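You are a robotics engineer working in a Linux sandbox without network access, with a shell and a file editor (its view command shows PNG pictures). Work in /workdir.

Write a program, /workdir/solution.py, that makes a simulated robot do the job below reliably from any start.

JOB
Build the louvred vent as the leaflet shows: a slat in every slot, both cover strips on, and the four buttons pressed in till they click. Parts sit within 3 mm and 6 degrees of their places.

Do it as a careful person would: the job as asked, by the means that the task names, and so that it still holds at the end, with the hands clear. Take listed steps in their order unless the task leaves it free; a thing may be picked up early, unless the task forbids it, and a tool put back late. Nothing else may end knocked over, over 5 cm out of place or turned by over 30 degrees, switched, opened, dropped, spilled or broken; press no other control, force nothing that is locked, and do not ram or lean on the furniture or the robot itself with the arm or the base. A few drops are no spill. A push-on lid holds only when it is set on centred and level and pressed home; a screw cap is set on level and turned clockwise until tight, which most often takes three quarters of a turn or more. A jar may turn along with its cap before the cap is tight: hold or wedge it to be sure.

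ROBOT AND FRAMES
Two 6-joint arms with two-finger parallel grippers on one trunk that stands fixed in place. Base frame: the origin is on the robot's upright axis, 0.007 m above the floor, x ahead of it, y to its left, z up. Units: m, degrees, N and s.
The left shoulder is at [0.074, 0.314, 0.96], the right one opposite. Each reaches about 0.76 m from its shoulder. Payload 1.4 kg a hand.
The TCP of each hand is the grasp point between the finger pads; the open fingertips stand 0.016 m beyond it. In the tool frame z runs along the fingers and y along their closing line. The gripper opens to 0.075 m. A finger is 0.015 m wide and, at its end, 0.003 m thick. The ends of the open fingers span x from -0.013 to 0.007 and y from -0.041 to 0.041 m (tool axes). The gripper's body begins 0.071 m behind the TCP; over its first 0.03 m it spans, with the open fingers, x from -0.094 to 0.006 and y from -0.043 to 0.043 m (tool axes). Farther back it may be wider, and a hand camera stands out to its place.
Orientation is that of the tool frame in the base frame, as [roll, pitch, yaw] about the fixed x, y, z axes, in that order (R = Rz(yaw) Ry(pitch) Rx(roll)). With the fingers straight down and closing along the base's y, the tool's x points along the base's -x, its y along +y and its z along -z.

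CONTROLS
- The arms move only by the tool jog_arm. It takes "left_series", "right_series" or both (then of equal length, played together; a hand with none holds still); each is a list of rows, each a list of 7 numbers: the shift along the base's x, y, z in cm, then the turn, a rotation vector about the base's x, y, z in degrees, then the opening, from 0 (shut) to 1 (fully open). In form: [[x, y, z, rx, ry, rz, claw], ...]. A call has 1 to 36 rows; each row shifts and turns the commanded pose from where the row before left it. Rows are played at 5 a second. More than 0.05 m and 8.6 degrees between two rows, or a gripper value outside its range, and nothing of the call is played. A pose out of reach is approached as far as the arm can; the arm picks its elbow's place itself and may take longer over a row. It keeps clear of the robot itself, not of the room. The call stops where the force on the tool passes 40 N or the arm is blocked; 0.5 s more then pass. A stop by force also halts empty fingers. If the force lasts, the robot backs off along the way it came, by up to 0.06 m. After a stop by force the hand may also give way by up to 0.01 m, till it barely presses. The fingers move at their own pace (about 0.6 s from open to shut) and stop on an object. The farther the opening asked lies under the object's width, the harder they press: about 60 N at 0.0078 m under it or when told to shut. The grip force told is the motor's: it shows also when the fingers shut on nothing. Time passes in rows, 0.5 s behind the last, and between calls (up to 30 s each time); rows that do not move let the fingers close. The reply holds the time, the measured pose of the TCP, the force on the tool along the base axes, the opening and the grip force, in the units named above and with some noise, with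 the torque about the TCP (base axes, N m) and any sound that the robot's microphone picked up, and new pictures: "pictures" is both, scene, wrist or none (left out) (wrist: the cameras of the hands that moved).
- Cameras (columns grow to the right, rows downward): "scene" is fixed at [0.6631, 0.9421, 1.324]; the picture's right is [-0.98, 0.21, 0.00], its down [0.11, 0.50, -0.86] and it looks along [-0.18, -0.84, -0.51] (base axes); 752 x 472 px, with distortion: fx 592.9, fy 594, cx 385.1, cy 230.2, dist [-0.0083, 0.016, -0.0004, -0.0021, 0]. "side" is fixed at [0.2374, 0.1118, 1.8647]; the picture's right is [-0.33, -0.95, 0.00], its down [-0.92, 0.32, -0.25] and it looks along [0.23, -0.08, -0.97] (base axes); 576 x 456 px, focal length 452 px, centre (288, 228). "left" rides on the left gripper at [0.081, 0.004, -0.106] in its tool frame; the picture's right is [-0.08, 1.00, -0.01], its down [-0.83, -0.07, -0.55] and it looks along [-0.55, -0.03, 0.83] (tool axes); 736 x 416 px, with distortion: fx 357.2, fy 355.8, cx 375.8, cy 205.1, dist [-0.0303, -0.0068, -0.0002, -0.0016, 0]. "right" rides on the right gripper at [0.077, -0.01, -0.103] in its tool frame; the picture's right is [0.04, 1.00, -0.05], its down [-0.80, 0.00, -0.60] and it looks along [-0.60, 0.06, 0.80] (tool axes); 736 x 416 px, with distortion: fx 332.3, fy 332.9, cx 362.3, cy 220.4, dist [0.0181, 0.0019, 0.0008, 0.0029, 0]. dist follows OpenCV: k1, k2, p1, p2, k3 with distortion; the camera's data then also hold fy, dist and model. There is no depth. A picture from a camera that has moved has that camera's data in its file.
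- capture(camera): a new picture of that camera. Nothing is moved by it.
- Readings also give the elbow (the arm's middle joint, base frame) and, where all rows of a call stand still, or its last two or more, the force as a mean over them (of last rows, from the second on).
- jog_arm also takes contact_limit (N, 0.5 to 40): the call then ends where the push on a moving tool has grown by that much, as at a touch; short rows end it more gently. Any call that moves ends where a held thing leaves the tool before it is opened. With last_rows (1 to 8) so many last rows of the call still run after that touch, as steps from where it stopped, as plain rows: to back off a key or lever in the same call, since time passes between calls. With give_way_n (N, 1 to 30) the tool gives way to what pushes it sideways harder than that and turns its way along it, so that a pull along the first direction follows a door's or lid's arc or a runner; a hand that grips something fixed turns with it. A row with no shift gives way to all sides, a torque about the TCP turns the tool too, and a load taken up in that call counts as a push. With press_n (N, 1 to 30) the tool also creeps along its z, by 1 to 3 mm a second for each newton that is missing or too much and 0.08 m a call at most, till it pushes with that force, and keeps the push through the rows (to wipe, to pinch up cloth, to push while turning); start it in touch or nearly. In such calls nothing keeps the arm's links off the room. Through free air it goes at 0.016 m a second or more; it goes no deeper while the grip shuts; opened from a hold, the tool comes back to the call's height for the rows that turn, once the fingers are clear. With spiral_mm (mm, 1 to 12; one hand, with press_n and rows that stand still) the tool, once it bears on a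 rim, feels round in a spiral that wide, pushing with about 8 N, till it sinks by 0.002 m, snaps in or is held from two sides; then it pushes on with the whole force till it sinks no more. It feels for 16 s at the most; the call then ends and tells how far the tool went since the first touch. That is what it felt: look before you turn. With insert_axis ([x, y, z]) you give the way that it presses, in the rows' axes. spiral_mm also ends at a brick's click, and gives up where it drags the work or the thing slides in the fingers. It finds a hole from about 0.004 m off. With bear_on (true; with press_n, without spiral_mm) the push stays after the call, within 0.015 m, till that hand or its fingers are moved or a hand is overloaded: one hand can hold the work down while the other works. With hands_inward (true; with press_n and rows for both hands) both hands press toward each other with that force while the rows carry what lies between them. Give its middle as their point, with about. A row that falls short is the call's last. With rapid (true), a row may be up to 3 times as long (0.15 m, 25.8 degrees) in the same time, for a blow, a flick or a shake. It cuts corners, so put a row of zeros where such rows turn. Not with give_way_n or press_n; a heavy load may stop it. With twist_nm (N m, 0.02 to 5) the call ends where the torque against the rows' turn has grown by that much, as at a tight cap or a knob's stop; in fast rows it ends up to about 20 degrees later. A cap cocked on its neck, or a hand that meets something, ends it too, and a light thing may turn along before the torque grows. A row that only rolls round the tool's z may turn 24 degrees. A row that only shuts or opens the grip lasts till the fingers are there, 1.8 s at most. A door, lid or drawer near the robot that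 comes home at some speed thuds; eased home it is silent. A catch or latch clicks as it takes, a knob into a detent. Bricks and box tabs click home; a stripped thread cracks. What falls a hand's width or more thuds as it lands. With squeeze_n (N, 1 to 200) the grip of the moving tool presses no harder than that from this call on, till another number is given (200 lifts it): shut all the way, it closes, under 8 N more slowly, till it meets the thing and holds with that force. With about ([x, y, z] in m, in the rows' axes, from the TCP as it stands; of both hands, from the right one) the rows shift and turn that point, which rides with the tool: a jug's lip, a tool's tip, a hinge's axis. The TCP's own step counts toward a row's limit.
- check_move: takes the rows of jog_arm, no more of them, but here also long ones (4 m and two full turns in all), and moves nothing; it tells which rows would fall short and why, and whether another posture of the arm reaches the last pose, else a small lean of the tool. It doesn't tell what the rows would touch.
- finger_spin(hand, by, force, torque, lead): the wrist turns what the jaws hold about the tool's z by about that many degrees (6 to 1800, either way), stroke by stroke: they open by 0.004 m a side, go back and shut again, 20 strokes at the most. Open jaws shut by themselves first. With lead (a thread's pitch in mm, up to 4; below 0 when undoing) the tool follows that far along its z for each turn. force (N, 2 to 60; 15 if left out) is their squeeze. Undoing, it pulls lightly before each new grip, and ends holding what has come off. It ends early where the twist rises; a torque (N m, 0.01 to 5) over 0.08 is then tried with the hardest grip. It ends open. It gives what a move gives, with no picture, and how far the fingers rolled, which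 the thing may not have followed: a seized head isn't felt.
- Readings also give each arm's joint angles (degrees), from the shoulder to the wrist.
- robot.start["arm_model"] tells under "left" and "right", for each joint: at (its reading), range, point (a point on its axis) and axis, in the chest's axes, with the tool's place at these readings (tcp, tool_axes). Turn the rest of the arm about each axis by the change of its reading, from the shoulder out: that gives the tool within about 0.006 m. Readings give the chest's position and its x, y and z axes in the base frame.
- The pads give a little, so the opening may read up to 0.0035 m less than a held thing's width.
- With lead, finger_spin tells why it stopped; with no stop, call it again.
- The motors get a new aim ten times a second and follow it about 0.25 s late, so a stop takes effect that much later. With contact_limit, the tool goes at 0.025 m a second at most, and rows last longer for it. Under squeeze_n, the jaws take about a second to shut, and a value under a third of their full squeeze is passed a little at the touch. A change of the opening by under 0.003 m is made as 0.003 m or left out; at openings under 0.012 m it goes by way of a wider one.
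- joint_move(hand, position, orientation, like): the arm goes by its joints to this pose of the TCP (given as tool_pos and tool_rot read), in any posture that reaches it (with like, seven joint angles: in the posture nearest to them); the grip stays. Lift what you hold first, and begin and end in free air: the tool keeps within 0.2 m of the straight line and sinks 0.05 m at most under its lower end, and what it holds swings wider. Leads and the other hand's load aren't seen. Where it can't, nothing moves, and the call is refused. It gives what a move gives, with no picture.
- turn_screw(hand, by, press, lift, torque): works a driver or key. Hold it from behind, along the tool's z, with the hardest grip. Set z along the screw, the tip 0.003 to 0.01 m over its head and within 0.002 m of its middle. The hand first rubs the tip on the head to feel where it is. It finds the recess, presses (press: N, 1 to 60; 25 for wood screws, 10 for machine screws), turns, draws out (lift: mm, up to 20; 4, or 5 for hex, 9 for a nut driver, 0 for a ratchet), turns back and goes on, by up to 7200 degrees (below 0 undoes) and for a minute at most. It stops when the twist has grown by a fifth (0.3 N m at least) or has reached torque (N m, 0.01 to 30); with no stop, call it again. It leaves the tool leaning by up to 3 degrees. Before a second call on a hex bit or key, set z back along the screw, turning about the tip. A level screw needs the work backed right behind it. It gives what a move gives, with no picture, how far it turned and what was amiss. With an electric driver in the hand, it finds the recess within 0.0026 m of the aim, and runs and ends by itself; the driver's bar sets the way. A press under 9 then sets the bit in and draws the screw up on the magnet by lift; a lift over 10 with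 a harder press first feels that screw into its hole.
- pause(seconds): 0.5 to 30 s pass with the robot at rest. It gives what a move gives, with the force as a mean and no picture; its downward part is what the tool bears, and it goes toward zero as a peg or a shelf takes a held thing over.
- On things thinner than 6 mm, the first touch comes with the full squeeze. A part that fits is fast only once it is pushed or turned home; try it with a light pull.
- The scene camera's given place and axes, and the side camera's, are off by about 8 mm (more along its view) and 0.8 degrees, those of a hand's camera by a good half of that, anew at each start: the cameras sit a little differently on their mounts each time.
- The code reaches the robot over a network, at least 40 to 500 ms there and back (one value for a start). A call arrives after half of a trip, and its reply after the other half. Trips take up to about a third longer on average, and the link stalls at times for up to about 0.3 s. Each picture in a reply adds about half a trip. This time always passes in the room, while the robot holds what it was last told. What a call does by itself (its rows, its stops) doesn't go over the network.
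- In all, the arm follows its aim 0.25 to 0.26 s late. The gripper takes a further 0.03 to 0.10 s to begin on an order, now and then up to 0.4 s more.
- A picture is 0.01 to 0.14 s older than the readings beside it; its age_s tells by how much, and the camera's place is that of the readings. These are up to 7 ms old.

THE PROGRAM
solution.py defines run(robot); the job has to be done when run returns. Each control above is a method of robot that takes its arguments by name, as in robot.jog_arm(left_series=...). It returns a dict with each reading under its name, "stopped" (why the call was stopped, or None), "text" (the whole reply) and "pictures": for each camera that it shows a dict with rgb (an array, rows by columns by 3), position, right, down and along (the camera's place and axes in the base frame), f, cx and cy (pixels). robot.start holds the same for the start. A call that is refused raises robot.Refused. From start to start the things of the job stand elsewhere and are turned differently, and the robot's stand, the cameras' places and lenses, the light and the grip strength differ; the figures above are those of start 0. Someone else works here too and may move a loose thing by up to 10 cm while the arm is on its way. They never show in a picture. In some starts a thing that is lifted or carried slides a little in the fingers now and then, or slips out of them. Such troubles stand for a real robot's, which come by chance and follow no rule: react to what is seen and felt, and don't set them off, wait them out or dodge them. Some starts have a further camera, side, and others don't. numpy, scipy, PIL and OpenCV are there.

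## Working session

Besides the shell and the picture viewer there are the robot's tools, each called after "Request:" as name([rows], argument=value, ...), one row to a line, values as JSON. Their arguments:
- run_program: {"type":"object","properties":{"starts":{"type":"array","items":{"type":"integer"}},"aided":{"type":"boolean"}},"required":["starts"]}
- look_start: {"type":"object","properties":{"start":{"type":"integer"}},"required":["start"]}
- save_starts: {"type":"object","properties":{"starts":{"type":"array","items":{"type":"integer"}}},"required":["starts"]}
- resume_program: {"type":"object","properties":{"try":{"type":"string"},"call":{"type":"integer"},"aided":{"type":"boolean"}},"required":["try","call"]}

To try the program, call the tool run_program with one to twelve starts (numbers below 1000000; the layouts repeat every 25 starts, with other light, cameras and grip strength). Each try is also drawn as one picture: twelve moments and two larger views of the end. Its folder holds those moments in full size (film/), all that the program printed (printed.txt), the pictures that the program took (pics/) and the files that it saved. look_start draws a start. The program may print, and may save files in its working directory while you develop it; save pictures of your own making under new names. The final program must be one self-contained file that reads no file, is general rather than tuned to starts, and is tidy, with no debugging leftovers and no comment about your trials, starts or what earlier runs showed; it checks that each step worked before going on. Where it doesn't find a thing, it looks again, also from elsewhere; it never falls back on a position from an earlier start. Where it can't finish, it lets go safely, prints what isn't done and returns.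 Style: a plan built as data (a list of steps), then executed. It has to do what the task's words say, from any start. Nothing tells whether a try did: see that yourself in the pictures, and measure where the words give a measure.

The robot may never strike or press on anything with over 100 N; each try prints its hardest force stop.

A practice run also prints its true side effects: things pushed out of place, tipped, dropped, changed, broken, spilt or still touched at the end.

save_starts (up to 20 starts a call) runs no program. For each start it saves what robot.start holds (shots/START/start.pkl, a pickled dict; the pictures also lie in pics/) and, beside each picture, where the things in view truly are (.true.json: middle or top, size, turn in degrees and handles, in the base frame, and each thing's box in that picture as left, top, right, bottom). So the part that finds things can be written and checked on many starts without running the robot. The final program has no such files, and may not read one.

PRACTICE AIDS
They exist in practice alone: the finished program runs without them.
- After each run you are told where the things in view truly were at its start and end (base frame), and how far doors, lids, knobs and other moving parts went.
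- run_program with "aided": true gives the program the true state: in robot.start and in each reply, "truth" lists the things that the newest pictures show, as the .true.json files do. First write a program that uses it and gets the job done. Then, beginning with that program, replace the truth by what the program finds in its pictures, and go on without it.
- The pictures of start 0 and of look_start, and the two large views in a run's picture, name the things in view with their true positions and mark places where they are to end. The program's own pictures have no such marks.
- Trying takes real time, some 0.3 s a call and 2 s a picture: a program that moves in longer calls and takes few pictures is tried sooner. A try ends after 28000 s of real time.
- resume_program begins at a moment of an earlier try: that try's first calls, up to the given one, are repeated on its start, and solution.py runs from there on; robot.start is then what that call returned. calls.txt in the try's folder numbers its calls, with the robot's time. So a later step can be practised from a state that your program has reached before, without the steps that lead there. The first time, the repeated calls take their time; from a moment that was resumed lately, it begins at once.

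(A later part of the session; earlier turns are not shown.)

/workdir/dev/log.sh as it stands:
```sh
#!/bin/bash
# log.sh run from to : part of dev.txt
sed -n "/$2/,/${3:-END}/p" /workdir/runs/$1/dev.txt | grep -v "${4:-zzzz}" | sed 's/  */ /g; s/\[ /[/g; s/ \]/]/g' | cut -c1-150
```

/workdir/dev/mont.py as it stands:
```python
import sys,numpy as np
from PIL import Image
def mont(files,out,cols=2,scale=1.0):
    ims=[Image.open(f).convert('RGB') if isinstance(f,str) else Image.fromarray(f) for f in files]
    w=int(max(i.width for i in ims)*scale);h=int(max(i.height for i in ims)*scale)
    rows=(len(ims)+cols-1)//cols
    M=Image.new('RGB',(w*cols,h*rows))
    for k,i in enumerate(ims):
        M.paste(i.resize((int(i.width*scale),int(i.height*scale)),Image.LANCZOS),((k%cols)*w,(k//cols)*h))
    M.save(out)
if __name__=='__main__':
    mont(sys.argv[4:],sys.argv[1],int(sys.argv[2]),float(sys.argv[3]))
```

```bash
cd /workdir && dev/log.sh 020_start4 "STEP 8" "ck 11" ; dev/log.sh 020_start1 "STEP 4" "STEP 5" | tail -32
```

```text
[220 449s] STEP 8 slat 7 ck 9
[222 455s] look 40 left 538 0.75 [-0.01 -0.13 -0.21 -0.07 -0.01 0.02]
[222 455s] slat [(116, 0.76)] moved [-0.22 0.03 -0.42 0.34 0.11 0.02] sd [1.39 0.22 1.06]
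[223 458s] lead l take err [-0.4 -0.1 -0.9 -0.1 0.1 0.] gap 23.8
[224 459s] grip left True 6.0
[228 473s] lead r hand_over err [-0.6 -0.2 -1.9 -0.1 0.2 0.1] gap 59.8
[230 473s] look 41 left 1087 0.6 [-0.36 -0.38 0.37 -0.02 0.05 0.04]
[230 473s] look 41 right 822 0.52 [-0. 0.06 -0.42 0.05 0.01 0.05]
[230 473s] slat [(98, 0.6), (83, 0.77)] moved [-1.83 0.01 -0.68 0.32 -0.85 -0.27] sd [1.22 0.64 0.19]
[231 476s] lead r hand_over err [-0.4 0.7 -2. -0.2 0.2 -0.] gap 29.8
[232 477s] lead r settle err [-0.2 0.4 0.3 0.2 0. -0.] gap 29.8
[233 478s] grip right True 6.0
[239 492s] look 42 left 516 0.73 [-0.39 -0.19 0.24 0.01 -0.08 -0.03]
[239 492s] look 42 right 1048 0.64 [-0.07 -0.69 0.21 -0.03 0.09 0.08]
[239 492s] slat [(66, 0.79), (58, 0.55)] moved [2.73 -0.6 0.55 -0.11 0.93 0.37] sd [0.25 0.3 0.29]
[240 494s] lead r insert_slat err [-2. -2. -4.7 -0.2 0.8 -0.1] gap 6.0
[241 495s] lead r settle err [0.1 -0.6 -1.4 -0.2 -0.1 0.2] gap 6.0
[242 503s] lead r insert_slat err [0.1 0.6 0.1 0. 0. 0.1] gap 6.0
[247 508s] look 43 left 708 0.72 [-0.34 -0.12 0. 0.01 -0. -0.03]
[247 508s] look 43 right 1034 0.59 [0.05 -1.26 -0.31 0.01 0.1 0.1]
[247 508s] slat [(101, 0.69), (87, 0.45)] moved [0.63 0.73 22.65 -1.96 -0.18 0.06] sd [0.49 0.15 0.2]
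[247 508s] TRUTH slat [0. 96. 22.] yaw -92.0 tilt 140 off 24
[247 508s] TROUBLE Setback('the slat is not home')
[247 508s] STEP 8 slat 7 ck 10
[250 516s] look 44 right 1028 0.58 [-0.2 -0.56 0.19 0.01 0.07 0.09]
[250 516s] slat [(98, 0.39)] moved [-0.66 -16.2 2.53 1.64 0.03 -0.39] sd [4.04 1.42 2.25]
[251 522s] lead r take err [-0.4 -0.8 -1.4 -0.1 0.3 0.] gap 24.0
[252 523s] lead r settle err [-0.8 -0.4 -1.3 -0.1 0.4 0.] gap 24.0
[253 524s] grip right True 6.0
[258 532s] look 45 left 591 0.72 [0.07 -0.38 0.26 -0.03 -0.03 0.01]
[258 532s] look 45 right 1070 0.54 [0.31 -1.97 -0.35 -0.25 0.06 0.09]
[258 532s] slat [(43, 0.84), (85, 0.61)] moved [-0.06 -1.7 -5.02 0.59 0.53 0.59] sd [0.3 0.24 0.3]
[259 534s] lead r insert_slat err [1.5 -19.5 -15.5 -4.6 0.1 -0.1] gap 6.0
[260 536s] lead r settle err [1.3 -19.1 -15.4 -4.4 0.2 -0.1] gap 6.0
[261 536s] lead r settle err [1.4 -19. -15.3 -4.4 0.2 -0.2] gap 6.0
[262 538s] lead r settle err [1.4 -18.9 -15.8 -4.2 0. -0.2] gap 6.0
[263 538s] lead r settle err [1.1 -18.8 -15.9 -4.2 0.1 -0.2] gap 6.0
[264 539s] lead r settle err [1. -18.5 -16. -4. 0.1 -0.2] gap 6.2
[265 540s] lead r settle err [0.9 -18.3 -15.8 -4. 0.2 -0.2] gap 6.2
[266 548s] lead r insert_slat err [-0.4 -33.3 9.4 -3.8 2.8 -0.3] gap 6.6
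[267 554s] lead r insert_slat err [0.5 -31.1 6.6 -3.4 2.8 -0.2] gap 6.4
[268 559s] lead r insert_slat err [0.3 -26.4 -0.9 -2.9 2.4 -0.1] gap 6.4
[269 563s] lead r insert_slat err [0.4 -23.9 -4.8 -2.6 1.7 -0.1] gap 6.4
[270 569s] lead r insert_slat err [0.8 -21.8 -7.4 -2.8 1.8 -0.3] gap 6.4
[271 572s] TROUBLE Setback('the slat did not enter its slot')
[271 572s] STEP 8 slat 7 ck 11
[288 614s] STEP 8 slat 7 ck 12
[292 617s] look 47 left 540 0.46 [0.13 -0.01 0.13 -0.02 0.09 -0.02]
[292 617s] look 47 right 1065 0.48 [0.8 -0.17 -0.22 -0.26 -0.35 0.43]
[292 617s] slat [(56, 0.81), (60, 0.63)] moved [1.05 1.48 1.73 -0.7 -0.55 0.17] sd [0.32 0.36 0.34]
[292 617s] TRUTH slat [-6. 96. 26.] yaw -94.0 tilt 140 off 33
[292 617s] TRUTH slat [-7. 32. 26.] yaw -94.0 tilt 140 off 7
[292 617s] TRUTH slat [-7. -0. 26.] yaw -94.0 tilt 140 off 7
[292 617s] TRUTH slat [-7. -32. 26.] yaw -94.0 tilt 140 off 7
[292 617s] TRUTH slat [-6. -64. 26.] yaw -94.0 tilt 140 off 6
[292 617s] TRUTH slat [-7. -96. 26.] yaw -94.0 tilt 140 off 7
[292 617s] TRUTH frame [-7. 1. 4.] yaw -92.0 tilt 3 off 24
[293 620s] lead r insert_slat err [-1.8 -1. -3.4 -0.6 0.5 -0.2] gap 6.0
[294 622s] lead r settle err [1. -0.3 -1.8 0. -0.2 0.] gap 6.0
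[295 623s] lead r settle err [-0.7 -1.1 -2.3 -0.1 0.4 -0.2] gap 6.0
[296 624s] lead r settle err [-0.5 -0.3 0.3 -0.3 0.1 0.2] gap 6.0
[297 632s] lead r insert_slat err [13.4 -14.7 22.2 0.6 -1.2 -0.4] gap 6.0
[298 637s] lead r insert_slat err [14.7 -11.6 23. 0.4 -1.7 -0.9] gap 6.0
[299 643s] lead r insert_slat err [8.2 5.9 22.4 2.1 -2.5 0.8] gap 6.0
[300 647s] lead r insert_slat err [10.6 7.2 21.8 2.5 -3.2 0.2] gap 6.0
[301 652s] lead r insert_slat err [9.4 7.9 21.4 2.6 -3. 0.6] gap 6.0
[302 655s] TROUBLE Setback('the slat did not enter its slot')
[302 655s] LEFT ['slat 7', 'cover strip 1', 'cover strip 2', 'button 1', 'button 2', 'button 3', 'button 4', 'clear the hands']
[302 655s] END cpu 59.419636707
[101 222s] grip left True 6.1
[105 237s] lead r hand_over err [-1.2 0.6 -1.5 0.2 -0. 0.2] gap 59.7
[107 237s] look 25 left 1024 0.66 [-0.2 0.02 0.21 -0.04 0.11 -0.03]
[107 237s] look 25 right 833 0.57 [-0.2 -0.11 -0.26 0.03 -0.1 0.06]
[107 237s] slat [(119, 0.58), (91, 0.7)] moved [-0.58 -0.54 -0.99 0.38 -0.3 -0.18] sd [0.54 0.71 0.16]
[108 241s] lead r hand_over err [-0.7 0.1 -2.7 -0.2 0.2 0.3] gap 29.9
[109 242s] lead r settle err [-0.6 -0.1 -0.8 -0.2 0.1 -0.] gap 29.9
[110 243s] grip right True 6.1
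[116 257s] look 26 left 823 0.73 [-0.47 0.17 -0.06 0.03 -0.08 0.02]
[116 257s] look 26 right 1345 0.63 [-0.11 -0.14 -0.02 -0.06 -0.02 -0.04]
[116 257s] slat [(82, 0.83), (111, 0.72)] moved [-0.18 -0.64 0.85 0.18 -0.01 -0.34] sd [0.23 0.18 0.18]
[117 260s] lead r insert_slat err [-2.9 -0.5 -3.8 -0.2 0.8 -0.] gap 6.1
[118 262s] lead r settle err [1.8 0.7 0.6 0. -0.3 0.1] gap 6.1
[119 263s] lead r settle err [-0.2 0.3 -0.1 0. 0.1 0.1] gap 6.1
[120 271s] lead r insert_slat err [-0.7 0.3 -1.2 0.2 0.1 -0.1] gap 6.1
[125 276s] look 27 left 1074 0.7 [-0.4 0.18 -0.09 0.03 -0.06 0.03]
[125 276s] look 27 right 1316 0.61 [0.09 -0.33 -0.26 -0.06 0.02 -0.07]
[125 276s] slat [(122, 0.76), (108, 0.51)] moved [-0.09 0.12 1.67 -0.32 -1.76 0.08] sd [0.46 0.14 0.18]
[125 276s] TROUBLE Setback('the slat is not home')
[125 276s] STEP 4 slat 3 ck 6
[128 286s] look 28 left 1199 0.73 [-0.33 -0.42 -0.32 0.04 0.12 0.01]
[129 289s] lead l press_on err [-0.9 0.2 -0.7 -0.1 0.2 0.] gap 0.0
[130 290s] lead l settle err [-0.4 0.6 -3.1 0.2 0. 0.2] gap 0.0
[131 291s] lead l settle err [-1.2 -0.2 -1.4 0. 0.2 -0.3] gap 0.0
[132 292s] lead l settle err [-0.1 -0.8 2.2 0. 0.2 -0.1] gap 0.0
[133 293s] lead l settle err [0.5 -0.5 1.4 0. -0.1 -0.1] gap 0.0
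[134 295s] lead l push_down err [-2.2 0.4 -2.6 0. 0.6 -0.1] gap 0.0
[135 297s] lead l push_down err [-2.5 0. -9.3 0.2 0.9 -0.2] gap 0.0
[136 299s] lead l push_down err [-1.3 0.5 -4. 0.2 0.1 0.] gap 0.0
[139 303s] look 29 left 1241 0.72 [-0.57 -1.72 0.05 -0.03 -0.01 -0.17]
[139 303s] slat [(111, 0.69)] moved [0. -0.27 -0.15 -0.16 -0. -0.05] sd [0.5 0.23 0.33]
[139 303s] STEP 5 slat 4 ck 7
```

```bash
cd /workdir && python3 dev/mont.py /tmp/m.png 2 1.0 runs/020_start3/o/018l.jpg runs/020_start3/o/018r.jpg runs/020_start3/o/019l.jpg runs/020_start3/o/019r.jpg runs/020_start4/o/043l.jpg runs/020_start4/o/043r.jpg
```

```text
(no output)
```

View /tmp/m.png

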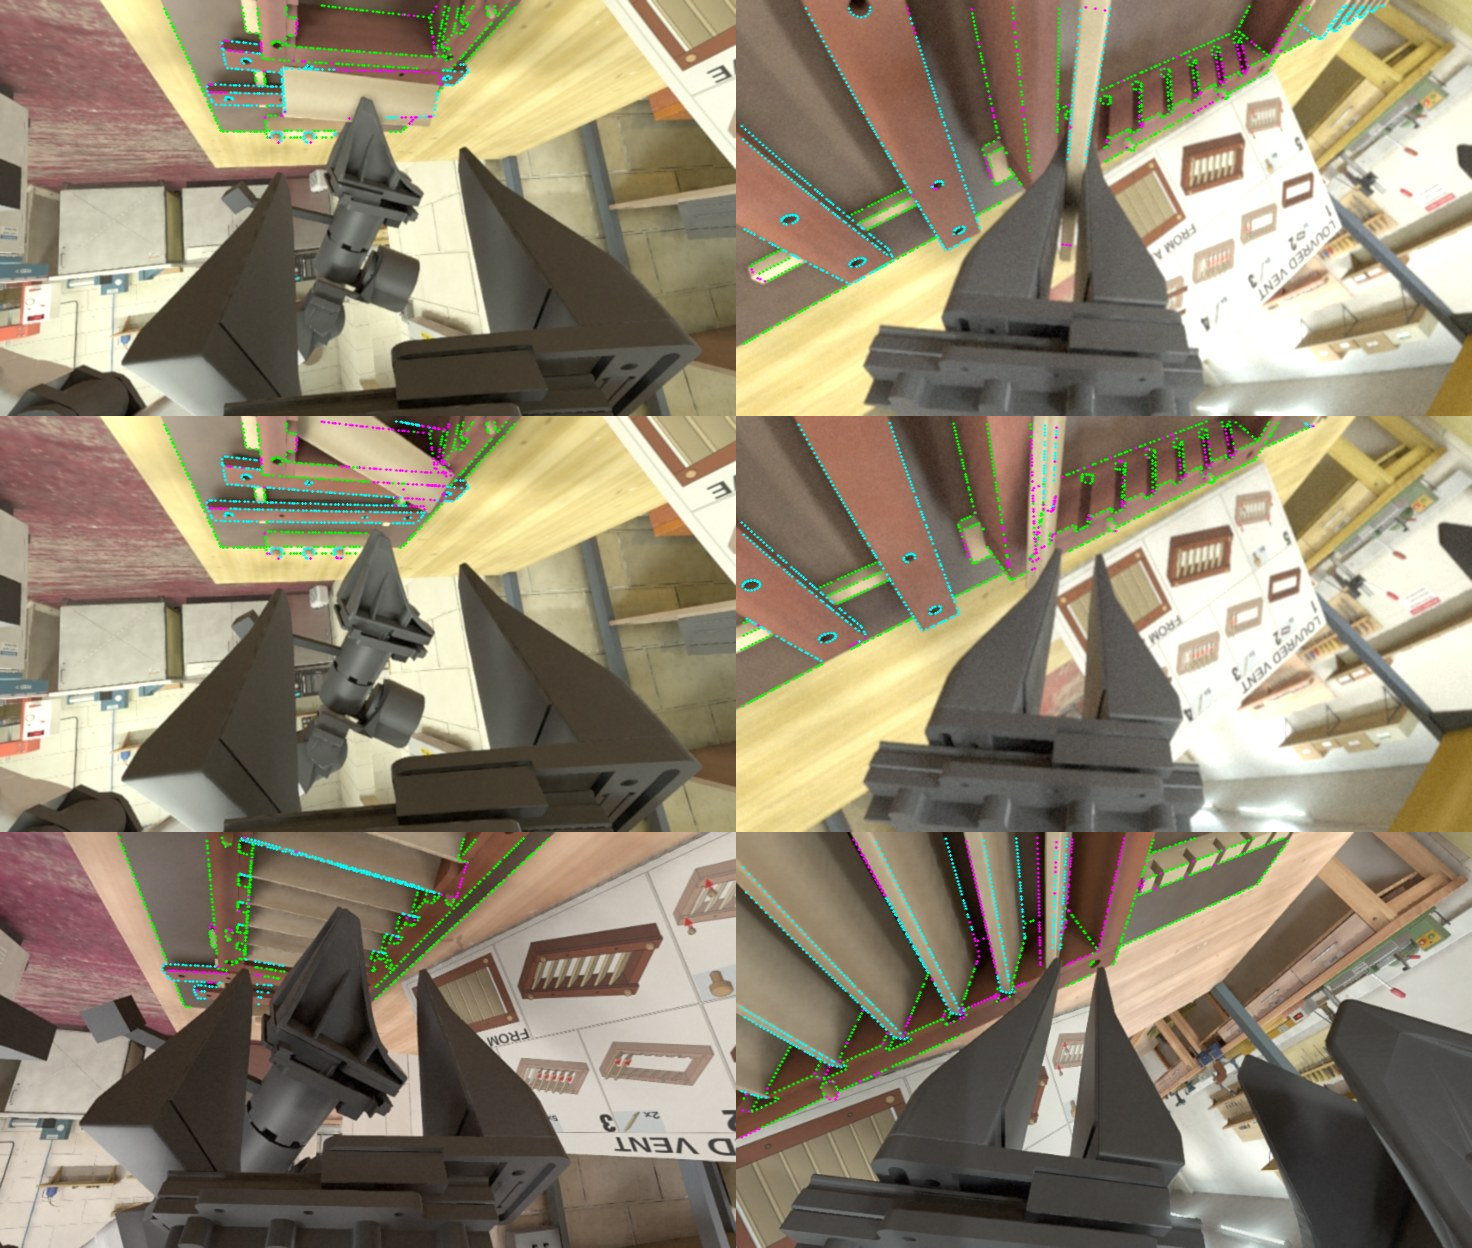

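```bash
cd /workdir && dev/log.sh 020_start0 "STEP 9" "STEP 13" "settle\|look" | head -120; ls runs/020_start4/film; python3 dev/mont.py /tmp/m.png 2 1.0 runs/020_start4/o/045l.jpg runs/020_start4/o/045r.jpg
```

```text
[253 564s] STEP 9 cover strip 1 ck 10
[256 580s] strip [(166, 0.81)] moved [-0. -0.27 -0.14 0.04 -0.03 0.06] sd [0.54 0.19 0.38]
[257 583s] lead l take err [-0.4 1.2 -4.8 0.3 0.2 0.] gap 42.8
[259 586s] grip left True 28.8
[264 603s] strip [(107, 0.73), (258, 0.58)] moved [-0.5 -2.71 2.18 -0.17 0.13 -0.02] sd [0.21 0.27 0.18]
[264 603s] pins [-3.3 2.4 19.6 -3.2 2.4 21.1] tilt 7.4
[265 606s] lead l lay_strip err [-2.2 1.2 -4.9 0.1 0.4 0.] gap 28.8
[268 616s] lead l lay_strip err [2.1 -0.1 6. 0. -0.6 0.1] gap 28.8
[270 616s] strip [(106, 0.69), (250, 0.7)] moved [0.64 1.64 0.97 0.19 0.12 -0.13] sd [0.2 0.27 0.19]
[270 616s] pins [1.7 -1.7 9.5 1.8 -1.7 9.3] tilt 8.8
[273 619s] strip [(110, 0.71), (264, 0.59)] moved [0.02 0.22 -1.22 0. 0.05 0.] sd [0.2 0.26 0.17]
[273 619s] pins [-0.2 -0.7 21.8 -0.1 -0.7 22.2] tilt 8.3
[274 623s] lead l lay_strip err [-1.4 1. -4.1 0.4 0.5 -0.] gap 28.8
[277 633s] lead l lay_strip err [0.9 0.9 -0.6 0.4 -0.1 0.1] gap 28.8
[279 633s] strip [(113, 0.69), (231, 0.7)] moved [0.38 0.66 1.29 0.47 -0.05 -0.11] sd [0.21 0.3 0.2]
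[279 633s] pins [0.5 0.3 2.5 0.6 0.3 2.4] tilt 8.0
[280 635s] lead l lay_strip err [0.2 -0. 0.4 0. -0. -0.] gap 28.8
[284 638s] strip [(166, 0.75), (252, 0.68)] moved [0.37 0.24 0.54 -0.84 0.03 179.92] sd [0.2 0.25 0.19]
[284 638s] pins [0.3 0.2 0.6 0.5 0.2 0.5] tilt 0.5
[284 638s] STEP 10 cover strip 2 ck 11
[286 643s] strip [(169, 0.83)] moved [0.14 0.28 -0.29 -0.01 -0. 0.04] sd [0.6 0.14 0.51]
[287 647s] lead r take err [-0.6 0.6 -1.1 0. 0.3 -0.] gap 42.8
[288 649s] grip right True 29.2
[294 666s] strip [(147, 0.71), (137, 0.65)] moved [-0.07 -0.45 0.01 0.14 -0.12 -0.] sd [0.16 0.35 0.22]
[294 666s] pins [-2.5 -1.4 20.9 -2.6 -1.4 20.3] tilt 7.6
[295 669s] lead r lay_strip err [-2.4 -1.7 -4.2 -0.4 0.5 -0.] gap 29.2
[297 678s] lead r lay_strip err [0.1 0.3 -1. -0.1 -0.1 0.] gap 29.2
[299 678s] strip [(150, 0.74), (141, 0.66)] moved [0.45 -0.05 0.56 0.32 -0.17 -0.02] sd [0.15 0.33 0.21]
[299 678s] pins [0.5 0.2 1.9 0.5 0.2 2.3] tilt 8.3
[300 680s] lead r lay_strip err [0.3 0.2 0.5 -0. 0. -0.] gap 29.2
[304 684s] strip [(184, 0.66), (169, 0.59)] moved [0.15 0.16 0.31 0.05 -1.84 0.01] sd [0.16 0.31 0.28]
[304 684s] pins [0.3 0.2 0.3 0.3 0.2 0.4] tilt 1.8
[304 684s] STEP 11 button 1 ck 12
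[306 692s] button [(33, 0.78)] moved [-1.05 0.11 -0.03 -0.02 -0.1 0.] sd [1.14 0.26 0.75]
[307 694s] lead r take err [-2. 0.9 -1. 0.1 0.2 0.1] gap 29.9
[310 698s] grip right True 14.4
[314 710s] button [(34, 0.71)] moved [-0.55 0.03 -0.08 0.07 0.26 0.] sd [0.91 1.05 0.57]
[315 712s] lead r set_button err [-1.1 -1.4 -2.8 -0.4 0.1 0.3] gap 14.4
[317 717s] lead r set_button err [-1.1 -1.3 -9.8 -0.4 0.5 -0.] gap 14.4
[318 719s] lead r push_down err [-0.7 -1. 0.6 -0.2 0.2 -0.] gap 14.4
[319 720s] lead r push_down err [-0.6 -0.8 0.8 -0.2 0.2 0.] gap 14.4
[323 724s] button [(33, 0.85)] moved [-0.57 -0.87 2.99 -0.1 0.28 46.67] sd [0.24 0.26 0.32]
[326 735s] button [(32, 0.85)] moved [-0.42 1.41 0.11 -0.01 -0.02 0.] sd [0.9 0.43 1.]
[327 738s] lead l take err [-0.9 -1.2 -1.5 0.1 0.4 -0.1] gap 30.2
[331 744s] grip left True 14.4
[334 749s] button [(28, 0.75)] moved [-0.55 0.14 -0.32 0.13 -0.21 -0.] sd [1.21 0.42 0.92]
[335 751s] lead l set_button err [0.9 -0.2 -0.2 -0.2 -0.2 -0.1] gap 14.4
[339 758s] lead l set_button err [0.4 0.1 7.9 -0.1 -0.5 -0.1] gap 14.4
[341 760s] button [(30, 0.76)] moved [-0.36 -0.46 0.19 0.04 -0.08 -0.] sd [1.2 0.42 0.9]
[342 762s] lead l set_button err [1.3 -0.8 -0.2 -0.1 -0.3 0.1] gap 14.4
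[346 769s] lead l set_button err [0.1 0.2 8.2 -0. -0.3 0.1] gap 14.4
[348 771s] button [(28, 0.81)] moved [0.34 0.18 0.95 0.06 -0.12 -0.] sd [1.19 0.42 0.9]
[349 774s] lead l set_button err [-1.3 0.8 -3.1 0.1 0.2 0.1] gap 14.4
[351 779s] lead l set_button err [0.6 -0.1 9.2 -0.1 -0.6 -0.] gap 14.4
[353 781s] button [(28, 0.74)] moved [-0.65 -0.15 -0.73 0.03 -0.16 0.] sd [1.21 0.42 0.9]
[354 783s] lead l set_button err [-0.5 -0.1 -0.5 0.1 0.3 0.] gap 14.4
[355 786s] lead l set_button err [0.6 -0.5 8.3 -0.1 -0.6 0.] gap 14.4
[357 788s] button [(29, 0.72)] moved [0.3 0.01 0.63 -0. -0.19 0.] sd [1.21 0.42 0.9]
[358 791s] lead l set_button err [-1. -0.2 -1.2 -0. 0.2 -0.1] gap 14.4
[360 795s] lead l set_button err [0.3 -0. 9.5 -0.1 -0.2 -0.] gap 14.4
[361 797s] TROUBLE Setback('the button did not enter its hole')
[361 797s] STEP 11 button 1 ck 13
[363 798s] button [(27, 0.77)] moved [-0.42 -0.14 -0.2 -0.02 -0.06 0.01] sd [1.22 0.43 0.91]
[364 801s] lead l set_button err [-0.2 0.8 -3.2 0.2 0.3 -0.] gap 14.4
[368 808s] lead l set_button err [0.2 0.1 8.9 -0.1 -0.4 0.] gap 14.4
[370 810s] button [(29, 0.73)] moved [-0.28 -0.12 -0.3 -0.02 -0.03 0.] sd [1.21 0.42 0.9]
[371 812s] lead l set_button err [1.2 -0.2 2.8 -0.1 -0.6 0.] gap 14.4
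[373 817s] lead l set_button err [-3.5 1. -7. 0.4 1. 0.] gap 14.4
[374 819s] lead l push_down err [-3.6 0.8 1.1 0.2 0.6 0.] gap 14.4
[375 821s] lead l push_down err [-3.9 1.1 -0. 0.4 1. -0.] gap 14.4
[376 823s] lead l push_down err [-4.6 1.2 -0.9 0.4 1.1 0.] gap 14.4
[377 825s] jog_arm ['heard: snap']
[377 825s] lead l push_down err [-4.8 1.3 -3.2 0.4 1. -0.1] gap 14.4
[378 828s] lead l push_down err [-3. 0.3 0.8 0.1 0.7 0.1] gap 14.4
[382 832s] button [(31, 0.69)] moved [-0.01 -0.02 0.28 0. -0. -0.] sd [0.29 0.21 0.53]
[382 832s] STEP 12 button 2 ck 14
[384 837s] button [(32, 0.76)] moved [-1.06 0.02 0.03 -0.01 -0.1 0.01] sd [1.14 0.26 0.78]
[385 840s] lead r take err [-1.7 0.6 -2.2 -0.1 0.4 0.] gap 28.4
[387 843s] grip right True 14.4
[391 853s] button [(33, 0.69)] moved [-0.03 -0.01 0.48 -0.05 0.25 -0.] sd [1.32 0.59 0.56]
[392 855s] lead r set_button err [-0.9 1.3 -2.8 -0.1 0.1 0.2] gap 14.4
[397 865s] lead r set_button err [-0.3 -0.3 5.4 -0. 0. -0.] gap 14.4
[399 867s] button [(36, 0.68)] moved [-0.33 0.19 -0.02 0. 0.42 -0.] sd [1.28 0.58 0.56]
[400 869s] lead r set_button err [-0.7 0. -1.2 0. -0.1 0.2] gap 14.4
[401 873s] lead r set_button err [2.7 1.3 7.2 0.5 -1. 0.] gap 14.4
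[403 875s] button [(32, 0.69)] moved [-0.19 0.24 -0.27 0.02 0.22 -0.] sd [1.35 0.61 0.54]
[404 878s] lead r set_button err [-2.8 -0.8 -3.7 -0.2 0.5 0.2] gap 14.4
[406 883s] lead r set_button err [3.1 1.5 7.4 0.4 -0.8 -0.1] gap 14.4
[408 885s] button [(36, 0.71)] moved [-0.26 -0.4 0.01 -0.1 0.27 0.] sd [1.29 0.58 0.51]
[409 887s] lead r set_button err [0.5 0.1 0.5 0. -0.2 -0.] gap 14.4
[410 891s] lead r set_button err [3.6 1.2 6.9 0.5 -1.2 -0.1] gap 14.4
[412 893s] button [(36, 0.72)] moved [-0.21 0.42 0.25 0.09 0.44 0.] sd [1.29 0.58 0.5]
[413 895s] lead r set_button err [1. 0.4 -0.3 0.2 -0.2 -0.1] gap 14.4
[415 901s] lead r set_button err [-0.6 -0. 5.1 0.1 -0. 0.1] gap 14.4
[416 903s] TROUBLE Setback('the button did not enter its hole')
[416 903s] STEP 12 button 2 ck 15
[418 904s] button [(35, 0.71)] moved [0.02 -0.38 0.2 0.03 0.42 -0.] sd [1.29 0.58 0.53]
[419 906s] lead r set_button err [-0.9 -0.7 -2.3 -0. 0.3 0.] gap 14.4
[421 912s] lead r set_button err [3.4 1.1 7.5 0.4 -1.1 -0.] gap 14.4
[423 914s] button [(36, 0.71)] moved [0.03 0.18 0.37 0.07 0.64 -0.] sd [1.29 0.58 0.49]
[424 915s] lead r set_button err [-0.6 -0.4 -3.5 -0.2 0.4 0.2] gap 14.4
[428 923s] lead r set_button err [3.2 1.2 8.1 0.5 -1.1 -0.2] gap 14.4
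[430 925s] button [(37, 0.72)] moved [-0.73 0.61 -1.37 0.08 0.53 -0.] sd [1.29 0.58 0.48]
[431 928s] lead r set_button err [-0.6 0.1 -2.3 0.1 -0.1 -0.1] gap 14.4
[434 934s] lead r set_button err [0.3 0.7 5.7 0.2 -0.3 0.] gap 14.4
[436 936s] button [(38, 0.73)] moved [-0.26 -0.14 -0.04 -0.11 0.4 -0.] sd [1.26 0.58 0.48]
[437 939s] lead r set_button err [-0.7 0.1 -0.8 -0. 0.1 -0.] gap 14.4
[438 943s] lead r set_button err [-1.9 -0.3 -4.1 -0.2 0.5 0.] gap 14.4
[439 945s] lead r push_down err [-2.5 -0.5 -0.9 -0.2 0.6 0.1] gap 14.4
[440 948s] lead r push_down err [-3.5 -0.8 -3.8 -0.3 0.7 0.1] gap 14.4
[441 950s] jog_arm ['heard: snap']
[441 950s] lead r push_down err [-5.3 -1.6 -7.2 -0.4 1.5 -0.1] gap 14.4
[442 953s] lead r push_down err [-2.7 -0.9 -0.8 -0.4 0.7 0.2] gap 14.4
[446 958s] button [(28, 0.75)] moved [-0.03 0.06 0.99 -0. -0. -0.] sd [0.28 0.21 0.35]
[446 958s] STEP 13 button 3 ck 16
00_0s.png
01_24s.png
02_48s.png
03_85s.png
04_113s.png
05_150s.png
06_195s.png
07_257s.png
08_320s.png
09_431s.png
10_532s.png
11_655s.png
```

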